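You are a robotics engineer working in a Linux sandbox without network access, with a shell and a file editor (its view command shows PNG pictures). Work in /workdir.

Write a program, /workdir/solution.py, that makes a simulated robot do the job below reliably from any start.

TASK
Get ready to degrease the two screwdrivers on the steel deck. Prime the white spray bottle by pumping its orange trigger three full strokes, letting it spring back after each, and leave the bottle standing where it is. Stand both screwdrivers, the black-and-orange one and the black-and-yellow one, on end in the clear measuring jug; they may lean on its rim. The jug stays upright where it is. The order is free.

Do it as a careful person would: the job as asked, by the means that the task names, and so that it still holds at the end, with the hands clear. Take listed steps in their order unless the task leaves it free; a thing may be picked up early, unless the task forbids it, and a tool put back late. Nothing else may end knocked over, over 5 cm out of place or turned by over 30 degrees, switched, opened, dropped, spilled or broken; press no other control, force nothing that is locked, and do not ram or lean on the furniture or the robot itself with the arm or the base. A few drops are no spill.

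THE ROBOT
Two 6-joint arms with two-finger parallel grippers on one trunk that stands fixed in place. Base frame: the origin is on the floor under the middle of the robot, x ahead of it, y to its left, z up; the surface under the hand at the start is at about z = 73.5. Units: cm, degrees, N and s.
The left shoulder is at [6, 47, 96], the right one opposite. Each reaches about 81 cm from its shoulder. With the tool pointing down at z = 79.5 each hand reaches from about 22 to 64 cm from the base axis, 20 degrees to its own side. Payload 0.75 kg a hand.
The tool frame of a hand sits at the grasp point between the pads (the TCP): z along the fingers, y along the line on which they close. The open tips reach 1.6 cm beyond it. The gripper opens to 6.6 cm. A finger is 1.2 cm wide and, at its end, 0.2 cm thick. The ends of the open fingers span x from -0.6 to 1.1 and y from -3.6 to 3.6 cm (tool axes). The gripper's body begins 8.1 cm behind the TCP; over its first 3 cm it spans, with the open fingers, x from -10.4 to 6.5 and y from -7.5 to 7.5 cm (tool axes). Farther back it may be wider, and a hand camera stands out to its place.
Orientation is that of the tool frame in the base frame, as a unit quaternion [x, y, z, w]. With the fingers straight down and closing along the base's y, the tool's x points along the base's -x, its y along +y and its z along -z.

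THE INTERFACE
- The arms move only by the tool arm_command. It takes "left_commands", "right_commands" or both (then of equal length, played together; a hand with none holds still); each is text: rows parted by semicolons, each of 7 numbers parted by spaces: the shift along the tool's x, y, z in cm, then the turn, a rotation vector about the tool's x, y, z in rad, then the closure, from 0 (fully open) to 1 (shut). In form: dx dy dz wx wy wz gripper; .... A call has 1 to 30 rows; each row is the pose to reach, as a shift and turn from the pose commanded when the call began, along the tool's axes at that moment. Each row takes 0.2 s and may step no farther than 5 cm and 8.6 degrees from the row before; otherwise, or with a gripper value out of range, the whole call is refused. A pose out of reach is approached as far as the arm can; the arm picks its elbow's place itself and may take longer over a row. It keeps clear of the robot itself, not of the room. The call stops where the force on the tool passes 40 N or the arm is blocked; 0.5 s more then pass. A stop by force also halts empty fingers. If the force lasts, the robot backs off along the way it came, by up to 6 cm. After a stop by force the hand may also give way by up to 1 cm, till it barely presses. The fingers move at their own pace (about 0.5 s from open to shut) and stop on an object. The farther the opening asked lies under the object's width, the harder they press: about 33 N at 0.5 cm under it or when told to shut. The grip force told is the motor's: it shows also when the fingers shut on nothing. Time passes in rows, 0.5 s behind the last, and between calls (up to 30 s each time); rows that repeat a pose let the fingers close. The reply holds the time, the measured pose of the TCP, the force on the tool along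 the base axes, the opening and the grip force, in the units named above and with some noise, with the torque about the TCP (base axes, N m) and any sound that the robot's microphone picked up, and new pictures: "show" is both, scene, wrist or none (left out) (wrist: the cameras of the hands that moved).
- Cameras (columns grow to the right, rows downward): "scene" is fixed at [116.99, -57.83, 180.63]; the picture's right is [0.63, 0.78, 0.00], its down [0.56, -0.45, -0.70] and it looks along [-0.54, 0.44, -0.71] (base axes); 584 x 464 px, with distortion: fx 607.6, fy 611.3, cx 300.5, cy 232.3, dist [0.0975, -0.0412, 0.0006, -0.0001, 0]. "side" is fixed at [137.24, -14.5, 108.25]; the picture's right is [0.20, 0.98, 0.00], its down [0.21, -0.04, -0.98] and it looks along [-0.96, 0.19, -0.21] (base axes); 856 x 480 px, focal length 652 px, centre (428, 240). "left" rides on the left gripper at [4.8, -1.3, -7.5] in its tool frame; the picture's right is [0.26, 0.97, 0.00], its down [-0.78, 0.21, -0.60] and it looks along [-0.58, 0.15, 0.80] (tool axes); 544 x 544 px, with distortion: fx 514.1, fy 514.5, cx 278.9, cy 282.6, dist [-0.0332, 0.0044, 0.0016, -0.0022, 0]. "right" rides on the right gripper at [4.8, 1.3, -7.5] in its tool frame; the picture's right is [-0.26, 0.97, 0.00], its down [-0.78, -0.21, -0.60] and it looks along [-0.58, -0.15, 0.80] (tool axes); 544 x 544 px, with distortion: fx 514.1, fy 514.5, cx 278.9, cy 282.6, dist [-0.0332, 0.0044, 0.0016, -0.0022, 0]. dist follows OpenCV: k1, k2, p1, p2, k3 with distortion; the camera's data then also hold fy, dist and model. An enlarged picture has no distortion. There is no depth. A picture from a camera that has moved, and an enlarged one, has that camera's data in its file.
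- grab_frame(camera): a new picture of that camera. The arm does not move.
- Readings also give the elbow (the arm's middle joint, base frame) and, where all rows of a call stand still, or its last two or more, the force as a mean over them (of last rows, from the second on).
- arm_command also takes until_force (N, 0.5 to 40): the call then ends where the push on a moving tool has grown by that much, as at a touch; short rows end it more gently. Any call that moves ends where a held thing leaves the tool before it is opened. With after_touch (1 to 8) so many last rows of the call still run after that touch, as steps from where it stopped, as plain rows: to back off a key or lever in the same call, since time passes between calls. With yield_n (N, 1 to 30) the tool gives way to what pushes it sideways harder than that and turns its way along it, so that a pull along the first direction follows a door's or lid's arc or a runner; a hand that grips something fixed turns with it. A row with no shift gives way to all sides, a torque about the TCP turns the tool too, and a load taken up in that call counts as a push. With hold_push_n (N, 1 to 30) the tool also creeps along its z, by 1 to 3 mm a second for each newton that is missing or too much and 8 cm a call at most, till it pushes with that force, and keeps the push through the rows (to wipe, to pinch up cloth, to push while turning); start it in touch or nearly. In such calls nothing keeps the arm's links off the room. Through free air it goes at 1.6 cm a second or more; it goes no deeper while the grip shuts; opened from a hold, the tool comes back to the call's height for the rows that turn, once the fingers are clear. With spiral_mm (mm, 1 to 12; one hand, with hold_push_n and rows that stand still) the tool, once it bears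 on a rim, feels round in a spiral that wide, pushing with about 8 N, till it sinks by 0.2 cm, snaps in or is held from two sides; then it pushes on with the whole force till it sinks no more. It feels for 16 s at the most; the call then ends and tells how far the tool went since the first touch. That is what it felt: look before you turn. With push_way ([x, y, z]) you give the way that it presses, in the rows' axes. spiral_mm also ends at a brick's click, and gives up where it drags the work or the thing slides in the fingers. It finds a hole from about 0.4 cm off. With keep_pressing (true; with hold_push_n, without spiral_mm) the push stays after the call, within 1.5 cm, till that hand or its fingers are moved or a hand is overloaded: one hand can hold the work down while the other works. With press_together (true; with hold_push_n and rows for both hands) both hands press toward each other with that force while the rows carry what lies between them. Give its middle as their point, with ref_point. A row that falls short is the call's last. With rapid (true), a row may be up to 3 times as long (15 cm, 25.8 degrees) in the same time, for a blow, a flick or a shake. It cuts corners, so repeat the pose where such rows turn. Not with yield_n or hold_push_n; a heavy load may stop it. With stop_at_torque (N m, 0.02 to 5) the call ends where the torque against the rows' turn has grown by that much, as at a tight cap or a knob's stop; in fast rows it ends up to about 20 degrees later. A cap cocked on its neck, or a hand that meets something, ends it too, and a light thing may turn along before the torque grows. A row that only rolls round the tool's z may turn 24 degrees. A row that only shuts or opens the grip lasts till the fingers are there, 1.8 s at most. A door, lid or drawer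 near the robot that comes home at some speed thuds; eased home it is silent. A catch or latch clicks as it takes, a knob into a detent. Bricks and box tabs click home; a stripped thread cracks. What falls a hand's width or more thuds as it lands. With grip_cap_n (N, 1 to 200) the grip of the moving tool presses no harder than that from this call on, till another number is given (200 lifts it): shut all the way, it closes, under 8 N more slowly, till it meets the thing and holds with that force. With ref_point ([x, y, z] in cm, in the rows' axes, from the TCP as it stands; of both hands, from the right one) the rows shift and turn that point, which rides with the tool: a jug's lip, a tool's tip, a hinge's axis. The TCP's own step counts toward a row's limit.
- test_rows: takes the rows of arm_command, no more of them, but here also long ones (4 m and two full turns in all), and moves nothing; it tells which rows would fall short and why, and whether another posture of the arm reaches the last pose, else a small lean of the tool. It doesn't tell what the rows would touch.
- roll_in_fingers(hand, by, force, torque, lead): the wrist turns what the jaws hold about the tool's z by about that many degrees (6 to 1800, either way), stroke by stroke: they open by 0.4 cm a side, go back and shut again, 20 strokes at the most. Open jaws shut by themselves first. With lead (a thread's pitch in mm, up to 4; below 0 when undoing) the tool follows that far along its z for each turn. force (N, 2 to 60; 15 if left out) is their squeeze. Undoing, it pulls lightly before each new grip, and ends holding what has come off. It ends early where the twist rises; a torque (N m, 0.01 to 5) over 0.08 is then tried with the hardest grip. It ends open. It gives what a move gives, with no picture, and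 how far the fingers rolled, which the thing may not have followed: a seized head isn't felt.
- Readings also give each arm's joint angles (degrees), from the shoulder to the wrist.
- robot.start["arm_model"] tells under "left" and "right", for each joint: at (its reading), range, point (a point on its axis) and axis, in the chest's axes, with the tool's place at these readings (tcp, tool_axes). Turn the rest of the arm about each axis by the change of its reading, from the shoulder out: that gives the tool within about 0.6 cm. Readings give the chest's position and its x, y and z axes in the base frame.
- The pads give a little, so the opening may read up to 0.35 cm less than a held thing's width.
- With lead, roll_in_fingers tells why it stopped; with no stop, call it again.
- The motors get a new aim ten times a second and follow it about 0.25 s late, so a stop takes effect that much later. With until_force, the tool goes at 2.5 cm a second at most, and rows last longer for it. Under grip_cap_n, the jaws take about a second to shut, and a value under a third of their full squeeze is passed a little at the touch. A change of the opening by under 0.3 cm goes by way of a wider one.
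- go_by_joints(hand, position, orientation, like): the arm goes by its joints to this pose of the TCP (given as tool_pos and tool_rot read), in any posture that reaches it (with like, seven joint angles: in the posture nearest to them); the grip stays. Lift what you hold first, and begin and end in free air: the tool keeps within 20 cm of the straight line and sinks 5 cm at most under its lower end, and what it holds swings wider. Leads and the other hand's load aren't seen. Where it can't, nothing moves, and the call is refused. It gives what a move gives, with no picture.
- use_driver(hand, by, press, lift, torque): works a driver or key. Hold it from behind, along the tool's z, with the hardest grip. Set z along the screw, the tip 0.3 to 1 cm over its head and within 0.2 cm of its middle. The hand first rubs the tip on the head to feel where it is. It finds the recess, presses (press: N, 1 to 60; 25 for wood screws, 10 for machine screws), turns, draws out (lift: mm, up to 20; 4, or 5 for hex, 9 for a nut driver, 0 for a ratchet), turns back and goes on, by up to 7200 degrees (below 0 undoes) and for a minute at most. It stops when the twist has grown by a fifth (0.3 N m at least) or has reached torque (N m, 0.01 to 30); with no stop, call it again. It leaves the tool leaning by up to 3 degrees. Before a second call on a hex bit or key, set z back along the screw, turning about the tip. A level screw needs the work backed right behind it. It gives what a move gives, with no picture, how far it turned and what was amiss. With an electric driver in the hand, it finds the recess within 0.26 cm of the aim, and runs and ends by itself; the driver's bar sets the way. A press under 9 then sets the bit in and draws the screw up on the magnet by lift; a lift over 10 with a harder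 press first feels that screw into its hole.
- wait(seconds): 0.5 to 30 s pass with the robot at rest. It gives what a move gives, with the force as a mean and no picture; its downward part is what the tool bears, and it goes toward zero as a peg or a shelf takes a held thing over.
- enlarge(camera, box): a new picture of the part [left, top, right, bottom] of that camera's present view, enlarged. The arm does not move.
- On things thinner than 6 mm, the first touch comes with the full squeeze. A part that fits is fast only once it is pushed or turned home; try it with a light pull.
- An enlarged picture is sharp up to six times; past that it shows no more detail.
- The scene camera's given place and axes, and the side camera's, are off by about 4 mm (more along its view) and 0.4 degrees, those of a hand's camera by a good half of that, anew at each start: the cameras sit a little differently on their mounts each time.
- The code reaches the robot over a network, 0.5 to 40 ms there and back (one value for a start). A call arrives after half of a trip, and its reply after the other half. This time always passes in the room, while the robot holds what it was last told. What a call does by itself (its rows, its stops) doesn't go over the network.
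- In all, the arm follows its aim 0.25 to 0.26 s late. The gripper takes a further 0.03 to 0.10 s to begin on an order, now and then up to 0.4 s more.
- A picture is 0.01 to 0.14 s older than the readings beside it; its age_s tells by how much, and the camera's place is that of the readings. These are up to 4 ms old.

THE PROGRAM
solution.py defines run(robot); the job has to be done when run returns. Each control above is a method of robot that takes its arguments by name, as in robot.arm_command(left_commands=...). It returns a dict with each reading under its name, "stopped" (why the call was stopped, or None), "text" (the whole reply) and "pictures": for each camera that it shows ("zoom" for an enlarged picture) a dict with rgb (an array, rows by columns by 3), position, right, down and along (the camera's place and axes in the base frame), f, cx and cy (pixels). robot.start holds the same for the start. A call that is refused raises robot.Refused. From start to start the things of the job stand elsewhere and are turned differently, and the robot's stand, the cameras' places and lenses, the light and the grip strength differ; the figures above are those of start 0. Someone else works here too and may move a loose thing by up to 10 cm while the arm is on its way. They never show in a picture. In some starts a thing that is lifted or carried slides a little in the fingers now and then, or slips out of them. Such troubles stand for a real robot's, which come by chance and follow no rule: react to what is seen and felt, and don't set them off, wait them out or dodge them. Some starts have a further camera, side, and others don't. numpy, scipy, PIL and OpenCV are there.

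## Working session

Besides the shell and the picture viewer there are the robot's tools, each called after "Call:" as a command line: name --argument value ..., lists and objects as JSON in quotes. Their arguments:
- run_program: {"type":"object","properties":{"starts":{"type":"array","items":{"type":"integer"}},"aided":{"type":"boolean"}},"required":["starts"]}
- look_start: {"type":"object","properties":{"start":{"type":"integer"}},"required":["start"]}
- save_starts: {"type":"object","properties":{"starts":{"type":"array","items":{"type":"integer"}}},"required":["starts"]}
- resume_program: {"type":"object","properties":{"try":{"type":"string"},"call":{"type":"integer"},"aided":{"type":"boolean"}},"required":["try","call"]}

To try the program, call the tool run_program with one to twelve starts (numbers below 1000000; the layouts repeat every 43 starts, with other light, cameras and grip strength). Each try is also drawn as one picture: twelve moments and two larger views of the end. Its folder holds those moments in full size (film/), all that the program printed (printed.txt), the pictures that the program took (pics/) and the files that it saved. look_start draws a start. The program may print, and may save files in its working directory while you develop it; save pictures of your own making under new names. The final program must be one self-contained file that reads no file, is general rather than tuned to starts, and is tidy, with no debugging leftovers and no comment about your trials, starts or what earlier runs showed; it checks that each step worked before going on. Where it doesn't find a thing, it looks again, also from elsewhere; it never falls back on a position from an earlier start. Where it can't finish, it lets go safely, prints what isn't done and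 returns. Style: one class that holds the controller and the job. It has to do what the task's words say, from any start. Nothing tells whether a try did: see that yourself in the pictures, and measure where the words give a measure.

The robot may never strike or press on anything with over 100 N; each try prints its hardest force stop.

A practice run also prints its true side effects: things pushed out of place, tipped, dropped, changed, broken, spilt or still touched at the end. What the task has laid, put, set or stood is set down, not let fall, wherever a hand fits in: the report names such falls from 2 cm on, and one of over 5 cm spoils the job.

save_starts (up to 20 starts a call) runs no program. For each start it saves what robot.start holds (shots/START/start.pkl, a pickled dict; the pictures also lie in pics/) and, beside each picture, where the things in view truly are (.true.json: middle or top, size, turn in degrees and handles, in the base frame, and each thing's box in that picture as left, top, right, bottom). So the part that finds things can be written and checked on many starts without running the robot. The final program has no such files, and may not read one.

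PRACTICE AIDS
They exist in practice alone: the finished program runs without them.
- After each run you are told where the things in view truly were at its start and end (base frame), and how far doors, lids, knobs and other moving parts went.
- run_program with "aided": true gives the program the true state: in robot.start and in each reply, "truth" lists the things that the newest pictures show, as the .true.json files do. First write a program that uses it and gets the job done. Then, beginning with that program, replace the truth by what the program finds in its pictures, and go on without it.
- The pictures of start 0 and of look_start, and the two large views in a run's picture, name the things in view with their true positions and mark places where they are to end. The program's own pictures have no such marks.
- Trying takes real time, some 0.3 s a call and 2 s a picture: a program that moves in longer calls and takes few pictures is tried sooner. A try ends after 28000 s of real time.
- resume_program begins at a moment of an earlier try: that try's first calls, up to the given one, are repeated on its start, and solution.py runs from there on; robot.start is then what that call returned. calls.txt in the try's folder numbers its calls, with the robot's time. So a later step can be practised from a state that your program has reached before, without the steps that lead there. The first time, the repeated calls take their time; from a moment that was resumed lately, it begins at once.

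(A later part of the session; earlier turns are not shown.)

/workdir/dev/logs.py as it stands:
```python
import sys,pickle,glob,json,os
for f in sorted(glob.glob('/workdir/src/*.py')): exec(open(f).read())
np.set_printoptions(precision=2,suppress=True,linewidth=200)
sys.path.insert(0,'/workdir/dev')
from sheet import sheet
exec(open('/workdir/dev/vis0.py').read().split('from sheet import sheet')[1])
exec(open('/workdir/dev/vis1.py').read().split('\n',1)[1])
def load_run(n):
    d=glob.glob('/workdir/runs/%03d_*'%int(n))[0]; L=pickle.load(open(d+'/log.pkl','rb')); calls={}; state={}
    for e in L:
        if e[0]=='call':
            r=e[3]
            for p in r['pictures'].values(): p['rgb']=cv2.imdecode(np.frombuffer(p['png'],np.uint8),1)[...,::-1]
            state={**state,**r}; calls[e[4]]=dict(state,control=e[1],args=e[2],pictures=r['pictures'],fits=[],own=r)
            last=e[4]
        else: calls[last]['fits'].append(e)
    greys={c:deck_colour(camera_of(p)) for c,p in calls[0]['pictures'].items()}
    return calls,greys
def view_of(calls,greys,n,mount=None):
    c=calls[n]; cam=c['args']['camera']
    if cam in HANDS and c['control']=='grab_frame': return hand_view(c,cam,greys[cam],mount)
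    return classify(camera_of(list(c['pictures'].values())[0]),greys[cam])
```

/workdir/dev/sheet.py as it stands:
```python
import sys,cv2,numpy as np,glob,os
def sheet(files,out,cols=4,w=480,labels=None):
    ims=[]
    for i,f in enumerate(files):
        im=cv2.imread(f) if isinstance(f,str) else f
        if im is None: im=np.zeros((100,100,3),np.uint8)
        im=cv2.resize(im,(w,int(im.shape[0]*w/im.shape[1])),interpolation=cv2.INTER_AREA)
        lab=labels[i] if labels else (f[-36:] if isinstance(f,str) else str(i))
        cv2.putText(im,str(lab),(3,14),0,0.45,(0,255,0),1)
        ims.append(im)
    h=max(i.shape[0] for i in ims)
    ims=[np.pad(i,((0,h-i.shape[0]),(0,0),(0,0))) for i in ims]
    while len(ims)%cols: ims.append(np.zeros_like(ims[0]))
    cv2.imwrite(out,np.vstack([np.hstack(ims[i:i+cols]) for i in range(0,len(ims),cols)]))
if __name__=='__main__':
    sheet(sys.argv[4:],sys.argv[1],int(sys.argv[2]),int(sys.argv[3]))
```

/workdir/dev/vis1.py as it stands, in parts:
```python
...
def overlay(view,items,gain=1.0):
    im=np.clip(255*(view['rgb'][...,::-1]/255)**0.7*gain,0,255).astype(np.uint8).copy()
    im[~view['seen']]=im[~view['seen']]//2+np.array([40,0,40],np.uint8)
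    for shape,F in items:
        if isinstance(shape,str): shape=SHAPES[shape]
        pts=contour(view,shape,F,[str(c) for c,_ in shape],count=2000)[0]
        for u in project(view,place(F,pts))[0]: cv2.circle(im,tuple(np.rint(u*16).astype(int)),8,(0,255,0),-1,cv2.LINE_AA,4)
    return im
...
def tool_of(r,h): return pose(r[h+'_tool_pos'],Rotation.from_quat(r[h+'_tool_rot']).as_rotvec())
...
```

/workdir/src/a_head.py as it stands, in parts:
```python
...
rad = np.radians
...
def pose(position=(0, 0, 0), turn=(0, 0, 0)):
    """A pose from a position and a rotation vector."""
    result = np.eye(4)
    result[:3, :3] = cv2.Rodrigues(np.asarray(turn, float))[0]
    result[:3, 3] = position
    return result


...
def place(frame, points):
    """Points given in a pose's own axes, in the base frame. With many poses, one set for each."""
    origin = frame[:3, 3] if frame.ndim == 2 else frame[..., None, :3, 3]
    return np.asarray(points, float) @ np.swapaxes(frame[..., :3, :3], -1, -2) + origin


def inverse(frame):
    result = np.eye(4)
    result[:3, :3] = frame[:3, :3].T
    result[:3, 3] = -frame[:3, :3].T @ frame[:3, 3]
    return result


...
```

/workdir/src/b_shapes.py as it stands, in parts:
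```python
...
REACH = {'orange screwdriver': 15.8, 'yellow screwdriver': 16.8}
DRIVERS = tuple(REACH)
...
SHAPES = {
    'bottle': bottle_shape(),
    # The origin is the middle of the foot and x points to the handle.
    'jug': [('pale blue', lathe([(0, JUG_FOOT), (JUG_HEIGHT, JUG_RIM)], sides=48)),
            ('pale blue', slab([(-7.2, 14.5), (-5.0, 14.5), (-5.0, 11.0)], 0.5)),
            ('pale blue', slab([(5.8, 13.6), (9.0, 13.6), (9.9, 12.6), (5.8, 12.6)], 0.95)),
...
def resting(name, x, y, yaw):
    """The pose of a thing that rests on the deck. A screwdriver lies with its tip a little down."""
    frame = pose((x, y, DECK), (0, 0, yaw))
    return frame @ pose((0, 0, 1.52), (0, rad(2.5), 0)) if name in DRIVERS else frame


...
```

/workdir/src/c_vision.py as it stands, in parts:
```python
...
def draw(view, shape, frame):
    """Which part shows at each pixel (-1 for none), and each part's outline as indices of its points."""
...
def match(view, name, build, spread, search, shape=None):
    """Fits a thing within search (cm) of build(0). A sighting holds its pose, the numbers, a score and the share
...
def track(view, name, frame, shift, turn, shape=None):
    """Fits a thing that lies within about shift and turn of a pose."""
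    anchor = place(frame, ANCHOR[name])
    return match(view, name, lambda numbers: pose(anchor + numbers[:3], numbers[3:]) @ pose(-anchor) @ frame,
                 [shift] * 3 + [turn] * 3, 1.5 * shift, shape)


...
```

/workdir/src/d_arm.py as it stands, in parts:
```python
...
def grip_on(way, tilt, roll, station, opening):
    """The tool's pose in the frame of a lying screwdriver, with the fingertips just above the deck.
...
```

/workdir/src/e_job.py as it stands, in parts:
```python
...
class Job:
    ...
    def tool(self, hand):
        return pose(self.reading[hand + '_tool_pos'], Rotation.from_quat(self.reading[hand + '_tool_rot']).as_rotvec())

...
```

```bash
cd /workdir && cat runs/010_start12/printed.txt | cut -c1-260; cat dev/vis0.py dev/vis1.py dev/t_find.py dev/t_plan.py
```

```text
#1 t4 l 13 [ 26.97  44.89 105.87] miss [-0.03 -0.11 -0.13] [-0.79  0.22  0.09  0.51  0.07 -0.77] o 6.61 0.0 F [10.5, 0.4, 1.6]
#2 t7 r 13 [ 26.98 -45.13 105.85] miss [-0.02 -0.13 -0.15] [-0.46  0.    0.29  0.12 -0.19 -0.34] o 6.58 0.0 F [11.8, 2.7, 4.6]
      truth trigger -0.0 [51.5, 12.5, 98.3]
    sight bottle score 0.79 shown 1.00 [50.37 15.75 73.5 ] yaw 92 [ 0.18  0.06 -0.07] 
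      truth trigger -0.0 [51.5, 12.5, 98.3]
    sight bottle score 0.86 shown 1.00 [50.6  15.72 73.5 ] yaw 90 [ 0.32  0.02 -0.07] 
    sight jug score 0.81 shown 1.00 [56.06 -7.32 73.5 ] yaw 0 [0.06 0.18 0.  ] 
      truth trigger -0.0 [51.5, 12.5, 98.3]
    sight jug score 0.74 shown 1.00 [56.18 -7.18 73.5 ] yaw -0 [ 0.19  0.35 -0.  ] 
    sight orange screwdriver score 0.82 shown 1.00 [ 51.71 -50.94  75.02] yaw 87 [-0.4  -0.11 -0.03] 
      truth trigger -0.0 [51.5, 12.5, 98.3]
    sight orange screwdriver score 0.79 shown 1.00 [ 51.74 -50.89  75.02] yaw 88 [-0.47 -0.2  -0.04] 
    sight yellow screwdriver score 0.80 shown 1.00 [ 33.72 -21.53  75.02] yaw -68 [-0.58  0.07  0.11] 
      truth trigger -0.0 [51.5, 12.5, 98.3]
    sight yellow screwdriver score 0.84 shown 1.00 [ 33.78 -21.44  75.02] yaw -72 [-0.55  0.31 -0.01] 
    sight tape measure score 0.87 shown 1.00 [ 40.54 -49.84  73.5 ] yaw 90 [0.09 0.21 0.01] 
      truth trigger -0.0 [51.5, 12.5, 98.3]
    sight tape measure score 0.84 shown 1.00 [ 40.62 -49.75  73.5 ] yaw 89 [0.04 0.19 0.09] 
      truth trigger -0.0 [51.5, 12.5, 98.3]
    sight bottle score 0.78 shown 1.00 [50.36 15.76 73.5 ] yaw 92 [ 0.17  0.07 -0.07] 
      truth trigger -0.0 [51.5, 12.5, 98.3]
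    sight bottle score 0.86 shown 1.00 [50.6  15.72 73.5 ] yaw 90 [ 0.32  0.01 -0.07] 
#11 t15 l 29 [39.62 14.37 99.56] miss [ 0.01  0.15 -0.24] [0.12 0.32 0.44 0.56 0.36 0.45] o 6.61 0.1 F [0.7, -2.0, 3.8]
      truth trigger -0.0 [51.5, 12.5, 98.3]
    sight bottle score 0.85 shown 1.00 [50.76 14.66 73.33] yaw 88 [-0.45  0.02  0.14] 
#13 t18 l 8 [43.99 12.39 96.06] miss [0.15 0.07 0.12] [ 0.22  0.18 -0.13  0.42  0.45  0.16] o 6.61 0.0 F [-7.9, 10.6, 5.0]
      truth trigger -0.0 [51.5, 12.5, 98.3]
    track bottle score 0.81 shown 1.00 [51.24 14.73 73.25] yaw 88 [ 0.11  0.1  -0.09] [-0.1  -1.01  0.12]
#15 t20 l 7 [47.   12.5  92.99] miss [0.07 0.05 0.06] [ 0.17 -0.08  0.13  0.38 -0.03  0.08] o 6.61 0.0 F [-6.7, 9.2, 6.6]
      truth trigger -0.0 [51.5, 12.5, 98.3]
    track bottle score 0.85 shown 0.74 [50.58 14.94 73.15] yaw 88 [ 0.    0.02 -0.1 ] [ 0.49  1.75 -0.1 ]
#17 t22 l 3 [47.74 12.49 92.93] miss [0.06 0.03 0.08] [ 0.03  0.03 -0.2  -0.16  0.14  0.51] o 6.61 0.1 F [-8.2, 10.5, 5.5]
      truth trigger -0.0 [51.5, 12.5, 98.3]
    track bottle score 0.86 shown 0.74 [50.6  14.98 73.14] yaw 88 [ 0.07  0.03 -0.  ] [ 0.49  1.77 -0.26]
#19 t24 l 8 [50.53 12.48 93.  ] miss [0.04 0.07 0.08] [ 0.16 -0.06  0.2   0.5   0.14  0.43] o 6.61 0.0 F [-8.8, 9.0, 5.6]
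      truth trigger -0.0 [51.5, 12.5, 98.3]
    track bottle score 0.82 shown 0.82 [50.5  15.14 73.16] yaw 87 [0.03 0.14 0.04] [ 0.54  1.97 -0.8 ]
#21 t26 l 3 [50.38 12.7  93.45] miss [-0.05  0.15  0.1 ] [ 0.09 -0.37  0.48  0.18 -0.06  0.17] o 6.61 0.1 F [7.0, -8.2, -10.1]
#22 t27 l 3 [50.42 12.62 93.55] miss [-0.01  0.07  0.2 ] [ 0.05 -0.34  0.2   0.03 -0.05  0.01] o 6.61 0.0 F [-7.4, 10.4, 5.3]
      truth trigger -0.0 [51.5, 12.5, 98.3]
    track bottle score 0.80 shown 0.90 [50.63 15.16 73.19] yaw 87 [0.09 0.01 0.04] [ 0.52  1.67 -1.  ]
HEARD click
#24 t30 l 8 [50.49 13.28 93.41] miss [ 0.02 -0.09  0.09] [-0.08  0.17 -0.3  -0.02  0.32  0.29] o 4.69 31.2 F [8.8, -10.6, -10.1]
#25 t32 l 8 [50.56 12.58 93.17] miss [ 0.12  0.01 -0.21] [ 0.13  0.29 -0.2   0.04 -0.18 -0.01] o 6.59 0.1 F [-6.4, 10.4, 5.8]
      truth trigger -0.0 [51.5, 12.2, 98.3]
    track bottle score 0.77 shown 0.89 [50.58 14.76 73.15] yaw 87 [ 0.06 -0.3  -0.02] [ 0.2   1.76 -0.77]
#27 t34 l 3 [50.55 12.43 93.28] miss [ 0.12  0.15 -0.07] [ 0.23  0.14  0.05  0.27  0.14 -0.26] o 6.59 0.0 F [-5.7, 11.0, 5.6]
#28 t35 l 3 [50.44 12.16 93.27] miss [ 0.01 -0.12 -0.08] [-0.11  0.25 -0.34 -0.22  0.03  0.48] o 6.59 0.1 F [-2.4, 3.7, -4.3]
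      truth trigger -0.0 [51.5, 12.2, 98.3]
    track bottle score 0.81 shown 0.91 [50.57 14.88 73.19] yaw 87 [ 0.09 -0.02  0.04] [ 0.55  1.85 -0.75]
HEARD click
#30 t37 l 8 [50.36 12.96 93.12] miss [-0.12 -0.11 -0.2 ] [-0.21  0.3  -0.05 -0.07  0.23  0.17] o 4.55 29.4 F [8.9, -12.6, -5.2]
#31 t40 l 8 [50.39 12.18 92.97] miss [-0.06 -0.09 -0.41] [-0.15  0.46 -0.16 -0.25 -0.07  0.42] o 6.6 0.3 F [-6.1, 9.0, 4.8]
      truth trigger -0.0 [51.3, 11.8, 98.3]
    track bottle score 0.79 shown 0.81 [50.54 14.25 73.17] yaw 86 [-0.11 -0.43 -0.  ] [ 0.03  1.47 -1.75]
#33 t41 l 4 [50.27 12.04 93.08] miss [ 0.01  0.2  -0.3 ] [ 0.17  0.15  0.36  0.2   0.01 -0.08] o 6.55 0.1 F [1.4, 0.8, -8.7]
#34 t43 l 3 [50.23 11.77 93.55] miss [-0.03 -0.07  0.17] [-0.11 -0.06 -0.16 -0.11  0.18  0.06] o 6.55 0.0 F [0.7, 2.4, -8.1]
      truth trigger -0.0 [51.4, 11.7, 98.3]
    track bottle score 0.81 shown 0.91 [50.57 14.37 73.21] yaw 86 [ 0.23 -0.07  0.03] [ 0.54  1.81 -2.26]
HEARD click
#36 t45 l 8 [50.28 12.42 93.44] miss [-0.13 -0.16  0.11] [-0.25  0.06 -0.11 -0.    0.36  0.22] o 4.79 30.9 F [7.6, -13.4, -7.3]
#37 t48 l 8 [50.46 11.65 93.12] miss [ 0.08 -0.13 -0.28] [-0.02  0.45 -0.45 -0.19 -0.21  0.14] o 6.59 0.1 F [-7.4, 10.5, 6.2]
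    track bottle score 0.76 shown 0.90 [50.6  13.91 73.19] yaw 85 [ 0.17 -0.37 -0.01] [ 0.28  1.95 -3.26]
#39 t49 l 3 [50.44 11.53 93.27] miss [ 0.02  0.11 -0.11] [ 0.11  0.06  0.17  0.15  0.04 -0.17] o 6.59 0.1 F [-2.6, 6.6, -0.1]
    track bottle score 0.77 shown 0.90 [50.52 14.08 73.2 ] yaw 85 [0.1  0.   0.01] [ 0.69  2.09 -3.25]
#41 t52 l 8 [50.52 12.03 91.8 ] miss [0.06 0.   0.09] [ 0.    0.06 -0.27 -0.21  0.14  0.07] o 6.59 0.1 F [1.9, -4.3, 2.0]
#42 t54 l 8 [47.48 12.25 91.44] miss [ 0.02  0.12 -0.17] [ 0.03  0.35 -0.08 -0.13  0.41 -0.11] o 6.59 0.1 F [8.1, -10.0, -10.3]
    track bottle score 0.85 shown 0.28 [50.86 13.58 73.13] yaw 86 [ 0.05 -0.27 -0.05] [ 0.04  0.93 -2.57]
#44 t57 l 11 [39.08 11.61 98.69] miss [-0.11  0.08 -0.33] [-0.07  0.22  0.51  0.28  0.1  -0.42] o 6.59 0.0 F [5.2, -9.9, -9.4]
#45 t64 l 29 [ 27.34  44.49 106.  ] miss [ 0.34 -0.51  0.  ] [-1.14  0.2  -0.14 -0.14 -0.89 -1.14] o 6.59 0.1 F [10.5, -2.4, 4.3]
    sight orange screwdriver score 0.82 shown 1.00 [ 51.69 -50.96  75.02] yaw 87 [-0.41 -0.13 -0.03] 
    sight orange screwdriver score 0.79 shown 1.00 [ 51.74 -50.88  75.02] yaw 88 [-0.46 -0.18 -0.04] 
PLAN orange screwdriver right way -1 tilt 15 roll 0 g -2.0 o 6.6
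#48 t70 r 16 [ 51.5  -59.16  87.04] miss [0.11 0.19 0.3 ] [-0.11 -0.36  0.13  0.97 -0.04 -0.36] o 6.58 0.1 F [-13.9, 6.2, 1.6]
    sight orange screwdriver score 0.88 shown 1.00 [ 52.64 -49.96  75.27] yaw 89 [-0.19 -1.56 -0.07] 
#50 t73 r 8 [ 52.74 -53.75  80.99] miss [0.08 0.28 0.22] [-0.05 -0.3   0.22  1.12 -0.07 -0.69] o 6.58 0.0 F [0.2, -1.5, 5.2]
    track orange screwdriver score 0.84 shown 1.00 [ 52.47 -50.2   75.2 ] yaw 89 [-0.15 -0.24 -0.07] [-0.03 -0.09 -0.17]
#52 t76 r 10 [ 52.6  -51.89  76.31] miss [0.15 0.29 0.26] [ 0.2  -0.11 -0.34  0.42  0.53 -0.58] o 6.58 0.1 F [3.7, -1.4, 5.2]
#53 t77 r 3 [ 52.51 -52.06  76.07] miss [0.06 0.12 0.02] [ 0.03 -0.04  0.08  0.4  -0.16 -0.39] o 6.58 0.1 F [3.9, -0.1, 5.2]
#55 t81 r 9 [ 52.49 -52.15  83.95] miss [ 0.04 -0.07 -0.02] [-0.05  0.26 -0.42 -0.12  0.41  0.64] o 3.24 32.4 F [0.0, 0.7, -9.7]
      truth {'name': 'cross screwdriver', 'centre': [52.3, -44.8, 83.0], 'yaw': 90.0, 'tilt': 0, 'foot_top_z': [81.4, 84.5], 'handles': [[52.4, -50.5, 82.9]]}
    load [-1.45  0.02  1.14] change [-0.21  0.02 -0.02] [0.02 0.16 0.43]
      truth {'name': 'cross screwdriver', 'centre': [52.3, -44.8, 83.0], 'yaw': 90.0, 'tilt': 0, 'foot_top_z': [81.4, 84.5], 'handles': [[52.4, -50.5, 82.9]]}
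    sight jug score 0.80 shown 1.00 [56.02 -7.31 73.5 ] yaw 0 [0.02 0.19 0.  ] 
      truth {'name': 'cross screwdriver', 'centre': [52.3, -44.8, 83.0], 'yaw': 90.0, 'tilt': 0, 'foot_top_z': [81.4, 84.6], 'handles': [[52.4, -50.5, 83.0]]}
    sight jug score 0.73 shown 1.00 [56.18 -7.18 73.5 ] yaw -0 [ 0.16  0.38 -0.  ] 
#60 t90 r 34 [ 57.42  -5.11 108.38] miss [ 0.1  -0.18 -0.23] [-0.04 -0.21  0.53 -0.59 -0.38  0.2 ] o 3.24 32.2 F [-20.2, -11.3, -6.0]
      truth {'name': 'cross screwdriver', 'centre': [57.4, -6.3, 100.8], 'yaw': -89.0, 'tilt': 73, 'foot_top_z': [90.5, 111.2], 'handles': [[57.4, -4.5, 106.2]]}
    load [-1.53 -0.05  1.06] change [ 0.05 -0.07  0.11] [ 0.07  0.28 -0.05]
      truth {'name': 'cross screwdriver', 'centre': [57.4, -6.3, 100.9], 'yaw': -89.0, 'tilt': 73, 'foot_top_z': [90.6, 111.2], 'handles': [[57.4, -4.5, 106.2]]}
    sight jug score 0.80 shown 1.00 [56.05 -7.3  73.5 ] yaw 0 [-0.05  0.1   0.  ] 
      truth {'name': 'cross screwdriver', 'centre': [57.4, -6.3, 100.9], 'yaw': -89.0, 'tilt': 73, 'foot_top_z': [90.6, 111.2], 'handles': [[57.4, -4.5, 106.2]]}
      truth jug [55.9, -7.9, 80.7] -141.0 0
    sight jug score 0.74 shown 1.00 [56.19 -7.18 73.5 ] yaw -0 [ 0.22  0.04 -0.  ] 
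      truth {'name': 'cross screwdriver', 'centre': [57.4, -6.3, 100.9], 'yaw': -89.0, 'tilt': 73, 'foot_top_z': [90.6, 111.2], 'handles': [[57.4, -4.5, 106.2]]}
      truth jug [55.9, -7.9, 80.7] -141.0 0
    seek orange screwdriver score 0.69 shown 1.00 [ 56.65  -4.8  106.45] yaw -91 [-0.25  1.12 -0.08] [-1.37 -0.38  0.3 ]
#65 t92 r 3 [ 58.47  -5.09 108.45] miss [ 0.19 -0.11 -0.26] [-0.01  0.26 -0.36 -0.97  0.02  0.59] o 3.24 32.4 F [-14.0, -7.0, -3.9]
      truth {'name': 'cross screwdriver', 'centre': [58.4, -6.2, 100.9], 'yaw': -91.0, 'tilt': 73, 'foot_top_z': [90.6, 111.2], 'handles': [[58.5, -4.5, 106.3]]}
      truth jug [55.9, -7.9, 80.7] -141.0 0
    seek orange screwdriver score 0.70 shown 1.00 [ 57.69  -4.76 106.47] yaw -90 [-0.2   0.99 -0.06] [-0.15 -0.78 -0.18]
#67 t95 r 11 [58.38 -5.14 96.49] miss [ 0.07 -0.16  0.23] [-0.04 -0.42  0.12 -0.77 -0.25  0.6 ] o 3.17 32.1 F [3.0, 1.6, 4.1]
      truth {'name': 'cross screwdriver', 'centre': [58.1, -6.3, 88.9], 'yaw': -92.0, 'tilt': 74, 'foot_top_z': [78.5, 99.2], 'handles': [[58.2, -4.6, 94.3]]}
      truth jug [55.9, -7.9, 80.7] -141.0 0
    seek orange screwdriver score 0.79 shown 1.00 [57.41 -4.95 94.45] yaw -92 [-0.77  0.05 -0.07] [0.54 0.06 0.43]
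#69 t98 r 7 [59.05 -4.05 92.45] miss [-0.03 -0.22 -0.41] [-0.09  0.13  0.04 -1.05  0.25  0.48] o 3.17 31.9 F [-17.2, -8.5, 1.8]
      truth {'name': 'cross screwdriver', 'centre': [58.6, -5.7, 85.0], 'yaw': -98.0, 'tilt': 70, 'foot_top_z': [74.8, 95.2], 'handles': [[58.8, -3.7, 90.2]]}
      truth jug [55.9, -7.9, 80.7] -141.0 0
    seek orange screwdriver score 0.74 shown 1.00 [58.05 -3.96 90.42] yaw -103 [-0.96  0.64 -0.02] [ 0.65  0.91 -0.7 ]
STOP stopped in row 3 (right hand): the force on the tool changed by as much as was asked; the commanded pose now lies on the row's line, as far along as the tool got
#71 t99 r 15 [59.05 -4.06 91.89] miss [-0.03 -0.23  2.63] [-0.06 -2.29 -1.58 -5.38  2.09  6.18] o 3.17 31.9 F [-0.2, -0.7, -1.4]
      truth {'name': 'cross screwdriver', 'centre': [58.5, -5.8, 84.4], 'yaw': -98.0, 'tilt': 69, 'foot_top_z': [74.2, 94.6], 'handles': [[58.8, -3.7, 89.7]]}
      truth jug [55.9, -7.9, 80.7] -141.0 0
    seek orange screwdriver score 0.71 shown 1.00 [58.01 -3.95 89.87] yaw -102 [-0.59  0.67 -0.02] [ 0.7   0.69 -0.48]
      truth {'name': 'cross screwdriver', 'centre': [58.6, -5.3, 83.6], 'yaw': -98.0, 'tilt': 66, 'foot_top_z': [73.6, 93.7], 'handles': [[58.9, -2.9, 88.8]]}
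#75 t104 r 14 [ 57.49  -9.83 100.1 ] miss [ 0.04 -0.06  1.74] [-0.01 -1.44 -0.4  -0.46  0.04  1.1 ] o 5.15 0.1 F [19.9, 10.5, -2.7]
#77 t110 r 20 [ 26.95 -44.99 106.24] miss [-0.05  0.01  0.24] [-0.96  0.09 -0.52  1.05  0.69 -1.38] o 6.54 0.0 F [11.0, 1.3, 4.5]
      truth {'name': 'cross screwdriver', 'centre': [58.6, -5.3, 83.6], 'yaw': -98.0, 'tilt': 66, 'foot_top_z': [73.6, 93.7], 'handles': [[58.9, -2.9, 88.8]]}
      truth {'name': 'cross screwdriver', 'centre': [58.6, -5.3, 83.6], 'yaw': -98.0, 'tilt': 66, 'foot_top_z': [73.6, 93.7], 'handles': [[58.9, -2.9, 88.8]]}
    sight yellow screwdriver score 0.76 shown 1.00 [ 33.73 -21.48  75.02] yaw -67 [-0.62  0.24  0.11] 
      truth {'name': 'cross screwdriver', 'centre': [58.6, -5.3, 83.6], 'yaw': -98.0, 'tilt': 66, 'foot_top_z': [73.6, 93.7], 'handles': [[58.9, -2.9, 88.8]]}
    sight yellow screwdriver score 0.84 shown 1.00 [ 33.78 -21.44  75.02] yaw -72 [-1.31  0.26 -0.01] 
PLAN yellow screwdriver right way -1 tilt 15 roll 0 g -2.0 o 6.6
#81 t117 r 18 [ 30.99 -13.41  87.71] miss [-0.21 -0.05  0.97] [ 0.09 -1.42  0.2   0.32  0.73 -1.15] o 6.54 0.2 F [-6.9, -10.9, 2.7]
      truth {'name': 'cross screwdriver', 'centre': [58.6, -5.3, 83.6], 'yaw': -98.0, 'tilt': 66, 'foot_top_z': [73.6, 93.7], 'handles': [[58.9, -2.9, 88.8]]}
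    sight yellow screwdriver score 0.91 shown 1.00 [ 34.05 -21.48  75.03] yaw -75 [-0.1  0.9  0. ] 
#83 t120 r 8 [ 32.89 -17.56  81.63] miss [-0.14  0.1   1.02] [ 0.03 -1.4  -0.06  0.63  1.13 -1.07] o 6.54 0.0 F [0.2, 2.3, 6.3]
#84 t121 r 3 [ 32.97 -17.76  81.23] miss [-0.06 -0.1   0.62] [-0.05 -1.01  0.28  0.12  0.53 -1.  ] o 6.54 0.1 F [0.3, 2.5, 6.0]
      truth {'name': 'cross screwdriver', 'centre': [58.6, -5.3, 83.6], 'yaw': -98.0, 'tilt': 66, 'foot_top_z': [73.6, 93.7], 'handles': [[58.9, -2.9, 88.8]]}
    track yellow screwdriver score 0.89 shown 1.00 [ 34.35 -21.42  75.05] yaw -75 [0.28 0.06 0.02] [ 0.12 -0.12 -0.2 ]
#86 t124 r 10 [ 33.73 -19.42  76.36] miss [-0.11  0.1   0.41] [ 0.26 -0.79  0.41 -0.13 -0.04 -0.17] o 6.54 0.0 F [1.4, 3.5, 6.0]
#87 t125 r 3 [ 33.64 -19.49  76.21] miss [-0.2   0.03  0.26] [ 0.   -0.6   0.39  0.67  0.01  0.08] o 6.54 0.1 F [-6.2, -7.4, 5.5]
#89 t129 r 9 [ 33.71 -19.53  84.71] miss [0.06 0.03 0.55] [-0.06 -0.62 -0.28  0.11  0.68  0.34] o 3.13 31.8 F [0.1, -0.4, -10.2]
      truth {'name': 'cross screwdriver', 'centre': [58.6, -5.3, 83.6], 'yaw': -98.0, 'tilt': 66, 'foot_top_z': [73.6, 93.7], 'handles': [[58.9, -2.9, 88.8]]}
      truth {'name': 'flat screwdriver', 'centre': [36.5, -27.0, 83.6], 'yaw': -70.0, 'tilt': 13, 'foot_top_z': [81.7, 85.6], 'handles': [[34.5, -21.3, 83.6]]}
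    load [-1.9   0.03  1.38] change [0.16 0.03 0.14] [-0.26  0.08  4.95]
      truth {'name': 'cross screwdriver', 'centre': [58.6, -5.3, 83.6], 'yaw': -98.0, 'tilt': 66, 'foot_top_z': [73.6, 93.7], 'handles': [[58.9, -2.9, 88.8]]}
      truth {'name': 'flat screwdriver', 'centre': [36.5, -27.0, 83.6], 'yaw': -70.0, 'tilt': 13, 'foot_top_z': [81.7, 85.6], 'handles': [[34.5, -21.3, 83.6]]}
    sight jug score 0.74 shown 1.00 [56.11 -7.34 73.5 ] yaw -0 [-0.89  0.16 -0.  ] 
      truth {'name': 'cross screwdriver', 'centre': [58.6, -5.3, 83.6], 'yaw': -98.0, 'tilt': 66, 'foot_top_z': [73.6, 93.7], 'handles': [[58.9, -2.9, 88.8]]}
      truth {'name': 'flat screwdriver', 'centre': [36.5, -27.0, 83.6], 'yaw': -70.0, 'tilt': 13, 'foot_top_z': [81.7, 85.6], 'handles': [[34.5, -21.3, 83.6]]}
      truth jug [55.9, -7.9, 80.7] -140.0 0
    sight jug score 0.65 shown 1.00 [56.18 -7.14 73.5 ] yaw 0 [-0.92  0.2   0.  ] 
#93 t136 r 25 [ 56.84 -11.56 109.29] miss [ 0.26 -0.04 -0.45] [ 0.01  0.23  0.06 -0.37 -0.78  0.82] o 3.13 32.1 F [1.8, -1.2, 3.6]
      truth {'name': 'cross screwdriver', 'centre': [58.6, -5.3, 83.6], 'yaw': -98.0, 'tilt': 66, 'foot_top_z': [73.6, 93.7], 'handles': [[58.9, -2.9, 88.8]]}
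      truth {'name': 'flat screwdriver', 'centre': [55.6, -9.1, 100.7], 'yaw': 136.0, 'tilt': 93, 'foot_top_z': [89.8, 111.6], 'handles': [[56.4, -9.8, 106.7]]}
    load [-1.81  0.07  1.24] change [-0.12  0.05  0.12] [-0.02  0.8  -0.27]
      truth {'name': 'cross screwdriver', 'centre': [58.6, -5.3, 83.6], 'yaw': -98.0, 'tilt': 66, 'foot_top_z': [73.6, 93.7], 'handles': [[58.9, -2.9, 88.8]]}
      truth {'name': 'flat screwdriver', 'centre': [55.6, -9.1, 100.7], 'yaw': 136.0, 'tilt': 93, 'foot_top_z': [89.8, 111.6], 'handles': [[56.4, -9.8, 106.7]]}
    sight jug score 0.74 shown 1.00 [56.1  -7.34 73.5 ] yaw -0 [-0.9   0.16 -0.  ] 
      truth {'name': 'cross screwdriver', 'centre': [58.6, -5.3, 83.6], 'yaw': -98.0, 'tilt': 66, 'foot_top_z': [73.6, 93.7], 'handles': [[58.9, -2.9, 88.8]]}
      truth {'name': 'flat screwdriver', 'centre': [55.6, -9.1, 100.7], 'yaw': 136.0, 'tilt': 93, 'foot_top_z': [89.8, 111.6], 'handles': [[56.4, -9.8, 106.7]]}
      truth jug [55.9, -7.9, 80.7] -140.0 0
    sight jug score 0.66 shown 1.00 [56.19 -7.14 73.5 ] yaw -0 [-0.92  0.2  -0.  ] 
      truth {'name': 'cross screwdriver', 'centre': [58.6, -5.3, 83.6], 'yaw': -98.0, 'tilt': 66, 'foot_top_z': [73.6, 93.7], 'handles': [[58.9, -2.9, 88.8]]}
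      truth {'name': 'flat screwdriver', 'centre': [55.6, -9.1, 100.7], 'yaw': 136.0, 'tilt': 93, 'foot_top_z': [89.8, 111.6], 'handles': [[56.4, -9.8, 106.6]]}
      truth jug [55.9, -7.9, 80.7] -140.0 0
    seek yellow screwdriver score 0.67 shown 1.00 [ 57.   -10.31 107.62] yaw 121 [-0.69 -0.46  0.22] [-2.1  -0.82 -0.21]
#98 t138 r 3 [ 56.8  -11.71 109.1 ] miss [ 0.52 -0.16 -0.3 ] [-0.12  0.25 -0.45 -0.81 -1.2   1.45] o 3.13 31.4 F [19.1, 7.9, -2.2]
#99 t139 r 3 [ 56.29 -11.57 109.85] miss [ 0.01 -0.02  0.45] [ 0.11 -0.63  0.2   0.06 -0.76  0.47] o 3.13 31.8 F [16.3, 6.7, -2.6]
      truth {'name': 'cross screwdriver', 'centre': [58.6, -5.3, 83.6], 'yaw': -98.0, 'tilt': 66, 'foot_top_z': [73.6, 93.7], 'handles': [[58.9, -2.9, 88.8]]}
      truth {'name': 'flat screwdriver', 'centre': [55.1, -8.9, 101.3], 'yaw': 130.0, 'tilt': 94, 'foot_top_z': [90.4, 112.3], 'handles': [[55.8, -9.8, 107.3]]}
      truth jug [55.9, -7.9, 80.7] -140.0 0
    seek yellow screwdriver score 0.67 shown 1.00 [ 56.56 -10.28 108.29] yaw 117 [-0.49 -0.61  0.06] [-0.19  0.01 -0.14]
#101 t142 r 12 [ 56.22 -11.77  96.56] miss [ 0.04 -0.23 -0.27] [-0.24  0.02  0.18 -0.46 -0.13  0.7 ] o 3.13 32.2 F [1.4, 1.0, 4.3]
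      truth {'name': 'cross screwdriver', 'centre': [58.6, -5.3, 83.6], 'yaw': -98.0, 'tilt': 66, 'foot_top_z': [73.6, 93.7], 'handles': [[58.9, -2.9, 88.8]]}
      truth {'name': 'flat screwdriver', 'centre': [54.7, -9.1, 88.0], 'yaw': 135.0, 'tilt': 94, 'foot_top_z': [77.1, 98.9], 'handles': [[55.5, -9.9, 93.9]]}
      truth jug [55.9, -7.9, 80.7] -140.0 0
    seek yellow screwdriver score 0.82 shown 1.00 [ 56.16 -10.45  95.17] yaw 123 [-1.3  -0.17  0.18] [0.11 0.49 0.31]
#103 t145 r 7 [ 56.22 -12.67  92.99] miss [-0.2   0.08 -0.11] [ 0.23 -0.38  0.84  0.41 -0.42 -0.32] o 3.13 32.1 F [-1.6, 1.0, 4.6]
      truth {'name': 'cross screwdriver', 'centre': [58.6, -5.3, 83.6], 'yaw': -98.0, 'tilt': 66, 'foot_top_z': [73.6, 93.7], 'handles': [[58.9, -2.9, 88.8]]}
      truth {'name': 'flat screwdriver', 'centre': [54.7, -9.5, 84.6], 'yaw': 121.0, 'tilt': 98, 'foot_top_z': [73.6, 95.5], 'handles': [[55.5, -10.7, 90.4]]}
      truth jug [55.9, -7.9, 80.7] -140.0 0
    seek yellow screwdriver score 0.81 shown 1.00 [ 56.22 -11.16  91.8 ] yaw 113 [-0.98 -0.11  0.11] [-0.05  0.28  0.19]
STOP stopped in row 5 (right hand): the force on the tool changed by as much as was asked; the commanded pose now lies on the row's line, as far along as the tool got
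#105 t146 r 16 [ 56.24 -12.77  92.56] miss [-0.18 -0.02  3.06] [ 0.16 -4.53  2.06 -0.3  -1.33  2.68] o 3.13 31.6 F [0.9, -0.1, -0.6]
      truth {'name': 'cross screwdriver', 'centre': [58.6, -5.3, 83.6], 'yaw': -98.0, 'tilt': 66, 'foot_top_z': [73.6, 93.7], 'handles': [[58.9, -2.9, 88.8]]}
      truth {'name': 'flat screwdriver', 'centre': [54.8, -9.5, 84.2], 'yaw': 121.0, 'tilt': 98, 'foot_top_z': [73.2, 95.1], 'handles': [[55.5, -10.7, 90.0]]}
      truth jug [55.9, -7.9, 80.7] -140.0 0
    seek yellow screwdriver score 0.81 shown 1.00 [ 56.27 -11.24  91.4 ] yaw 113 [-0.95 -0.09  0.12] [-0.1   0.35  0.05]
      truth {'name': 'cross screwdriver', 'centre': [58.6, -5.3, 83.6], 'yaw': -99.0, 'tilt': 66, 'foot_top_z': [73.6, 93.7], 'handles': [[58.9, -2.9, 88.8]]}
      truth {'name': 'flat screwdriver', 'centre': [55.1, -10.0, 84.0], 'yaw': 123.0, 'tilt': 98, 'foot_top_z': [73.1, 94.8], 'handles': [[56.2, -11.5, 89.7]]}
#109 t151 r 12 [ 54.51 -19.83  95.48] miss [-0.11 -0.22  0.16] [-0.32 -0.14  0.1  -0.33  0.64  0.9 ] o 5.22 0.1 F [16.1, 4.8, -10.0]
#111 t158 r 23 [ 27.16 -45.21 105.69] miss [ 0.16 -0.21 -0.31] [-1.23  1.16 -0.23  0.66  0.39 -1.9 ] o 6.61 0.0 F [11.0, 2.5, 3.2]
      truth {'name': 'cross screwdriver', 'centre': [58.6, -5.3, 83.6], 'yaw': -98.0, 'tilt': 66, 'foot_top_z': [73.6, 93.7], 'handles': [[58.9, -3.0, 88.8]]}
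      truth {'name': 'flat screwdriver', 'centre': [55.0, -9.9, 84.0], 'yaw': 120.0, 'tilt': 98, 'foot_top_z': [73.1, 94.8], 'handles': [[56.0, -11.5, 89.7]]}
mounts {'left': [[0.09, 0.19, 0.12], [0.09, 0.21, 0.12], [0.1, 0.2, 0.11], [0.09, 0.2, 0.15], [0.09, 0.21, 0.1], [0.08, 0.22, 0.14], [0.12, 0.21, 0.14], [0.15, 0.2, 0.1]], 'right': [[0.07, 0.1, -0.35], [0.05, 0.09, -0.37]]}
leads {'left': array([[-0.27, -0.1 , -0.19, -0.7 , -0.47, -0.27],
       [-0.4 ,  0.18, -0.44, -0.66, -0.59, -0.03]]), 'right': array([[ 0.08,  1.27,  0.44,  0.1 , -0.89, -0.77],
       [-0.13,  1.5 , -0.24,  0.12, -0.09, -0.38]])}
import sys,pickle,glob,json,os
exec(open('/workdir/src/a_head.py').read()); exec(open('/workdir/src/b_shapes.py').read())
np.set_printoptions(precision=2,suppress=True,linewidth=200)
sys.path.insert(0,'/workdir/dev')
from sheet import sheet
def truth_poses(things):
    out={}
    for t in things:
        n=t['name']
        if n.endswith('screwdriver'):
            nm={'cross':DRIVERS[0],'flat':DRIVERS[1]}[n.split()[0]]; y=rad(t['yaw']); off=(REACH[nm]-4.6)/2
            out[nm]=resting(nm,t['centre'][0]-off*np.cos(y),t['centre'][1]-off*np.sin(y),y)
        if n=='measuring jug':
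            y=rad(t['yaw']); out['jug']=resting('jug',t['centre'][0]-1.45*np.cos(y),t['centre'][1]-1.45*np.sin(y),y)
        if n=='spray bottle trigger':
            y=heading(t['axis'])+np.pi/2; out['bottle']=resting('bottle',t['pivot'][0]+3.2*np.cos(y),t['pivot'][1]+3.2*np.sin(y),y)
        if n=='tape measure': out[n]=resting(n,*t['centre'][:2],rad(t['yaw']))
    return out
exec(open('/workdir/dev/vis0.py').read()); exec(open('/workdir/src/c_vision.py').read())
def overlay(view,items,gain=1.0):
    im=np.clip(255*(view['rgb'][...,::-1]/255)**0.7*gain,0,255).astype(np.uint8).copy()
    im[~view['seen']]=im[~view['seen']]//2+np.array([40,0,40],np.uint8)
    for shape,F in items:
        if isinstance(shape,str): shape=SHAPES[shape]
        pts=contour(view,shape,F,[str(c) for c,_ in shape],count=2000)[0]
        for u in project(view,place(F,pts))[0]: cv2.circle(im,tuple(np.rint(u*16).astype(int)),8,(0,255,0),-1,cv2.LINE_AA,4)
    return im
def load_start(s):
    d=pickle.load(open(f'/workdir/shots/{s}/start.pkl','rb'))
    return d,truth_poses(sum([json.load(open(f))['things'] for f in glob.glob(f'/workdir/shots/{s}/pics/*.true.json')],[]))
def tool_of(r,h): return pose(r[h+'_tool_pos'],Rotation.from_quat(r[h+'_tool_rot']).as_rotvec())
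def hand_view(r,h,grey,mount=None):
    v=classify(camera_of(r['pictures'][h]),grey); tool=tool_of(r,h); sh=finger_shape(r[h+'_opening'])
    if mount is None:
        x,share=fit(v,sh,lambda n:tool@pose(n),[.25]*3,('dark',),30); v['mount']=x; v['mshare']=share
    else: x=mount
    v['pose']=shifted(v['pose'],-tool[:3,:3]@x); v['pivot']=tool[:3,3]; v['tool']=tool
    v['seen']=v['seen']&(cv2.dilate((draw(v,sh,tool)[0]>=0).astype(np.uint8),np.ones((7,7)))==0)
    return v
exec(open('/workdir/dev/vis1.py').read())
import time
from collections import defaultdict
Er=defaultdict(list); t0=time.time()
for s in range(33):
    if s==6: continue
    d,T=load_start(s)
    for cam in sys.argv[1:]:
        v=camera_of(d['pictures'][cam]); classify(v,deck_colour(v))
        for n in SHAPES:
            g=sight(v,n)
            if g is None: print(s,cam,n,'none'); continue
            e=g['state'][:2]-T[n][:2,3]; a=np.degrees(wrap(g['state'][2]-heading(T[n][:3,0])))
            if n=='tape measure': a=(a+90)%180-90
            if n=='jug':
                ok=JUG_YAWS[g['handle']>g['handle'].max()-1.0]; a=np.degrees(np.abs(wrap(ok-heading(T[n][:3,0]))).min())
                if len(ok)>5: print(s,'handle options',len(ok))
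            bad=np.linalg.norm(e)>(2.5 if cam=='scene' else 6) or abs(a)>20
            if bad or g['score']<0.6: print(s,cam,n,'BAD' if bad else 'ok',e,round(a),'s %.2f v %.2f'%(g['score'],g['shown']))
            if not bad: Er[cam,n].append([np.linalg.norm(e),abs(a),g['score']])
for k,e in Er.items(): print(k,len(e),np.median(e,0),np.max(e,0)[:2],np.min(e,0)[2:])
print(time.time()-t0)
exec(open('/workdir/dev/vis1.py').read()); exec(open('/workdir/src/d_arm.py').read())
import time
def tree(T,skip=()):
    return cKDTree(np.vstack([place(F,SKINS[n]) for n,F in T.items() if n not in skip]+[place(T['jug'],JUG_TRIM)]))
for s in map(int,sys.argv[1:]) if len(sys.argv)>1 else range(33):
    if s==6: continue
    d,T=load_start(s); eye=np.array(d['pictures']['scene']['position']); nb=None
    for name in DRIVERS[::-1]:
        t0=time.time(); tr=tree(T,[name])
        opts=sorted([(m,h,g,o) for h in HANDS for m,g,o in grasp_options(h,T[name],tr)],key=lambda o:-o[0])
        best=None; seen=[]
        for m,h,g,o in opts:
            key=(h,round(g[0,2],1),round(g[0,0]),round(g[0,3]))
            if key in seen: continue
            seen.append(key)
            if len(seen)>8: break
            st=stand_option(h,name,inverse(g),T['jug'],tr,nb,eye)
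            if st and (best is None or m+st[0]>best[0]): best=(m+st[0],m,h,g,o,st)
        if best is None: print(s,name,'NONE',len(opts)); continue
        _,m,h,g,o,st=best
        D=standing(name,T['jug'],st[1],st[2],0.5)@turned(X,st[3]); tool=D@g
        car=np.vstack([finger_balls(o),hand_balls(h)])
        qg=joints_for(h,T[name]@g); qs=joints_for(h,tool)
        cg=clearance(*arm_balls(h,qg,car),tr,DECK-9); cs=clearance(*arm_balls(h,qs,np.vstack([finger_balls(5.2),hand_balls(h)])),tr)
        t1=time.time()
        r=route(h,joints_for(h,shifted(T[name]@g,8*Z)),joints_for(h,shifted(tool,HOVER*Z)),np.vstack([finger_balls(3.2),hand_balls(h),driver_balls(name,inverse(g))]),tr)
        print(s,name[0],h[0],'m %.1f %.1f'%(m,st[0]),'way %d tilt %d roll %d g %.1f o %.1f'%(np.sign(g[0,0]),np.degrees(np.arcsin(g[0,2])),np.degrees(np.arcsin(g[1,2])),g[0,3],o),'c %.1f %.1f'%(cg,cs),'side %d az %d pitch %d'%(np.degrees(st[2]),np.degrees(heading(tool[:3,2])),np.degrees(np.arcsin(-tool[2,2]))),np.degrees(qg).astype(int),np.degrees(qs).astype(int),r and len(r),'%.1f %.1f'%(t1-t0,time.time()-t1))
        T[name]=standing(name,T['jug'],st[1],st[2]); nb=cKDTree(place(T[name],SKINS[name]))
```

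View /workdir/runs/010_start12/film.png

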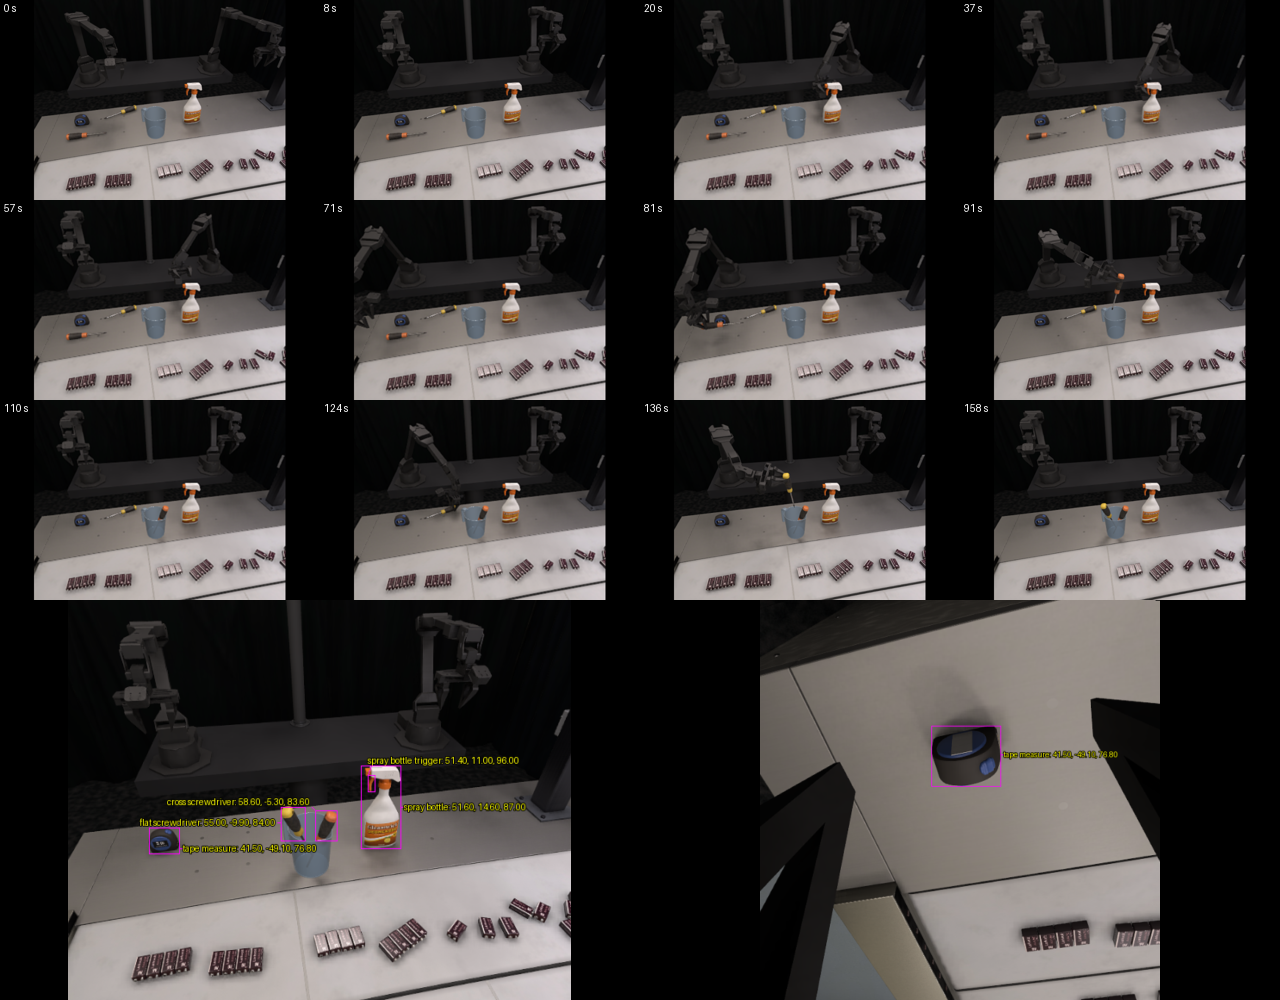

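```bash
cd /workdir && cat > dev/t_jug.py <<'E'
exec(open('/workdir/dev/logs.py').read())
C,G=load_run(10); ims=[]
for n,c in C.items():
    if c['control']=='grab_frame' and c['args']['camera']=='right' and tool_of(c,'right')[2,3]>100:
        v=view_of(C,G,n,np.array([0.06,0.1,-0.36]))
        name=DRIVERS[n>80]; ih=pose()
        g=grip_on(-1,rad(15),0,-1.8,6.6); tool=v['tool']
        s=match(v,name,lambda x: tool@pose(x[:3],x[3:])@inverse(g),[0.8,.15,.4,rad(1.5),rad(6),rad(1.5)],1.0)
        D=s['pose']
        v['seen']&=cv2.dilate((draw(v,SHAPES[name],D)[0]>=0).astype(np.uint8),np.ones((9,9)))==0
        J=resting('jug',56.19,-7.18,rad(-141))
        r=track(v,'jug',J,1.5,rad(2),SHAPES['jug'][:1])
        T=[t for t in c['truth'] if t['name'].endswith('screwdriver') and t['centre'][2]>95][0]
        print(n,r['score'],r['shown'],r['numbers'][:3],np.degrees(r['numbers'][3:]),'handle-jug seen',D[:3,3]-r['pose'][:3,3],'true',np.array(T['handles'][0])-np.array([55.9+1.45*.777,-7.9+1.45*.63,73.5]), 'tip', place(D,REACH[name]*X)-r['pose'][:3,3], 'true dir',(np.array(T['centre'])-T['handles'][0])/np.linalg.norm(np.array(T['centre'])-T['handles'][0]),D[:3,0])
        ims.append(overlay(v,[(SHAPES['jug'][:1],r['pose'])]))
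sheet(ims,'v/s1.png',2,544)
E
python dev/t_jug.py
```

```text
61 0.6933518042899744 0.8125 [0.41 0.23 0.32] [-0.02  0.1  -0.01] handle-jug seen [ 0.91  2.03 32.7 ] true [ 0.37  2.49 32.7 ] tip [ 0.72 -1.62 17.33] true dir [ 0.   -0.32 -0.95] [-0.01 -0.23 -0.97]
94 0.898978300285266 0.16666666666666666 [0.74 0.51 0.49] [ 0.04 -0.01  0.01] handle-jug seen [-0.23 -3.79 33.42] true [-0.63 -2.81 33.2 ] tip [-2.21 -0.25 17.12] true dir [-0.13  0.11 -0.98] [-0.12  0.21 -0.97]
```

View /workdir/v/s1.png

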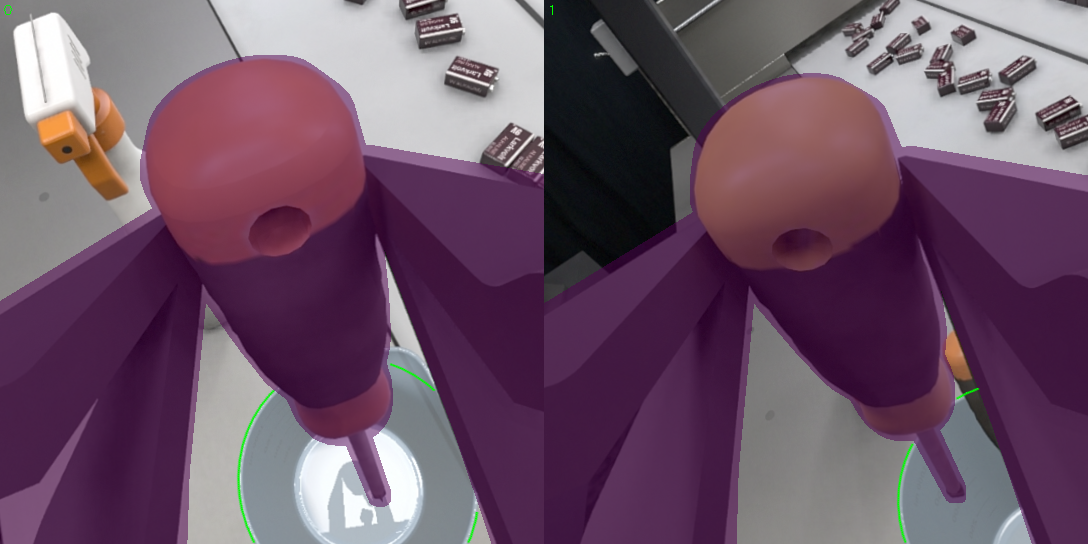

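```bash
cd /workdir && python dev/t_find.py scene 2>&1 | tail -40
```

```text
2 scene yellow screwdriver BAD [-1.51 -1.59] 173 s 0.29 v 1.00
7 scene tape measure BAD [-0.17 -0.91] 26 s 0.72 v 1.00
8 scene tape measure BAD [0.26 0.63] 72 s 0.60 v 1.00
9 scene yellow screwdriver ok [ 0.89 -0.45] 0 s 0.49 v 1.00
15 scene orange screwdriver ok [-0.   -0.24] -3 s 0.52 v 1.00
15 scene yellow screwdriver BAD [-5.2   3.27] -99 s 0.45 v 1.00
16 scene yellow screwdriver BAD [-0.87 -0.35] -177 s 0.67 v 1.00
21 scene tape measure BAD [0.32 1.6 ] 87 s 0.65 v 1.00
22 scene yellow screwdriver BAD [15.76 30.35] 177 s 0.16 v 1.00
24 scene orange screwdriver BAD [-4.88 -8.33] 171 s 0.38 v 1.00
24 scene tape measure none
27 scene tape measure ok [-0.18 -0.08] -1 s 0.15 v 1.00
29 scene yellow screwdriver BAD [-5.97 -4.55] -63 s 0.36 v 1.00
29 scene tape measure ok [-0.73 -0.  ] 1 s 0.26 v 1.00
30 scene yellow screwdriver ok [-0.48 -0.18] -4 s 0.55 v 1.00
('scene', 'bottle') 32 [0.61 1.29 0.84] [1.34 4.06] [0.74]
('scene', 'jug') 32 [0.43 1.   0.81] [1.37 5.  ] [0.73]
('scene', 'orange screwdriver') 31 [0.54 1.51 0.81] [1.46 4.24] [0.52]
('scene', 'yellow screwdriver') 27 [0.56 2.34 0.81] [1.49 5.5 ] [0.49]
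('scene', 'tape measure') 28 [0.56 2.09 0.89] [1.48 5.12] [0.15]
16.241752862930298
```

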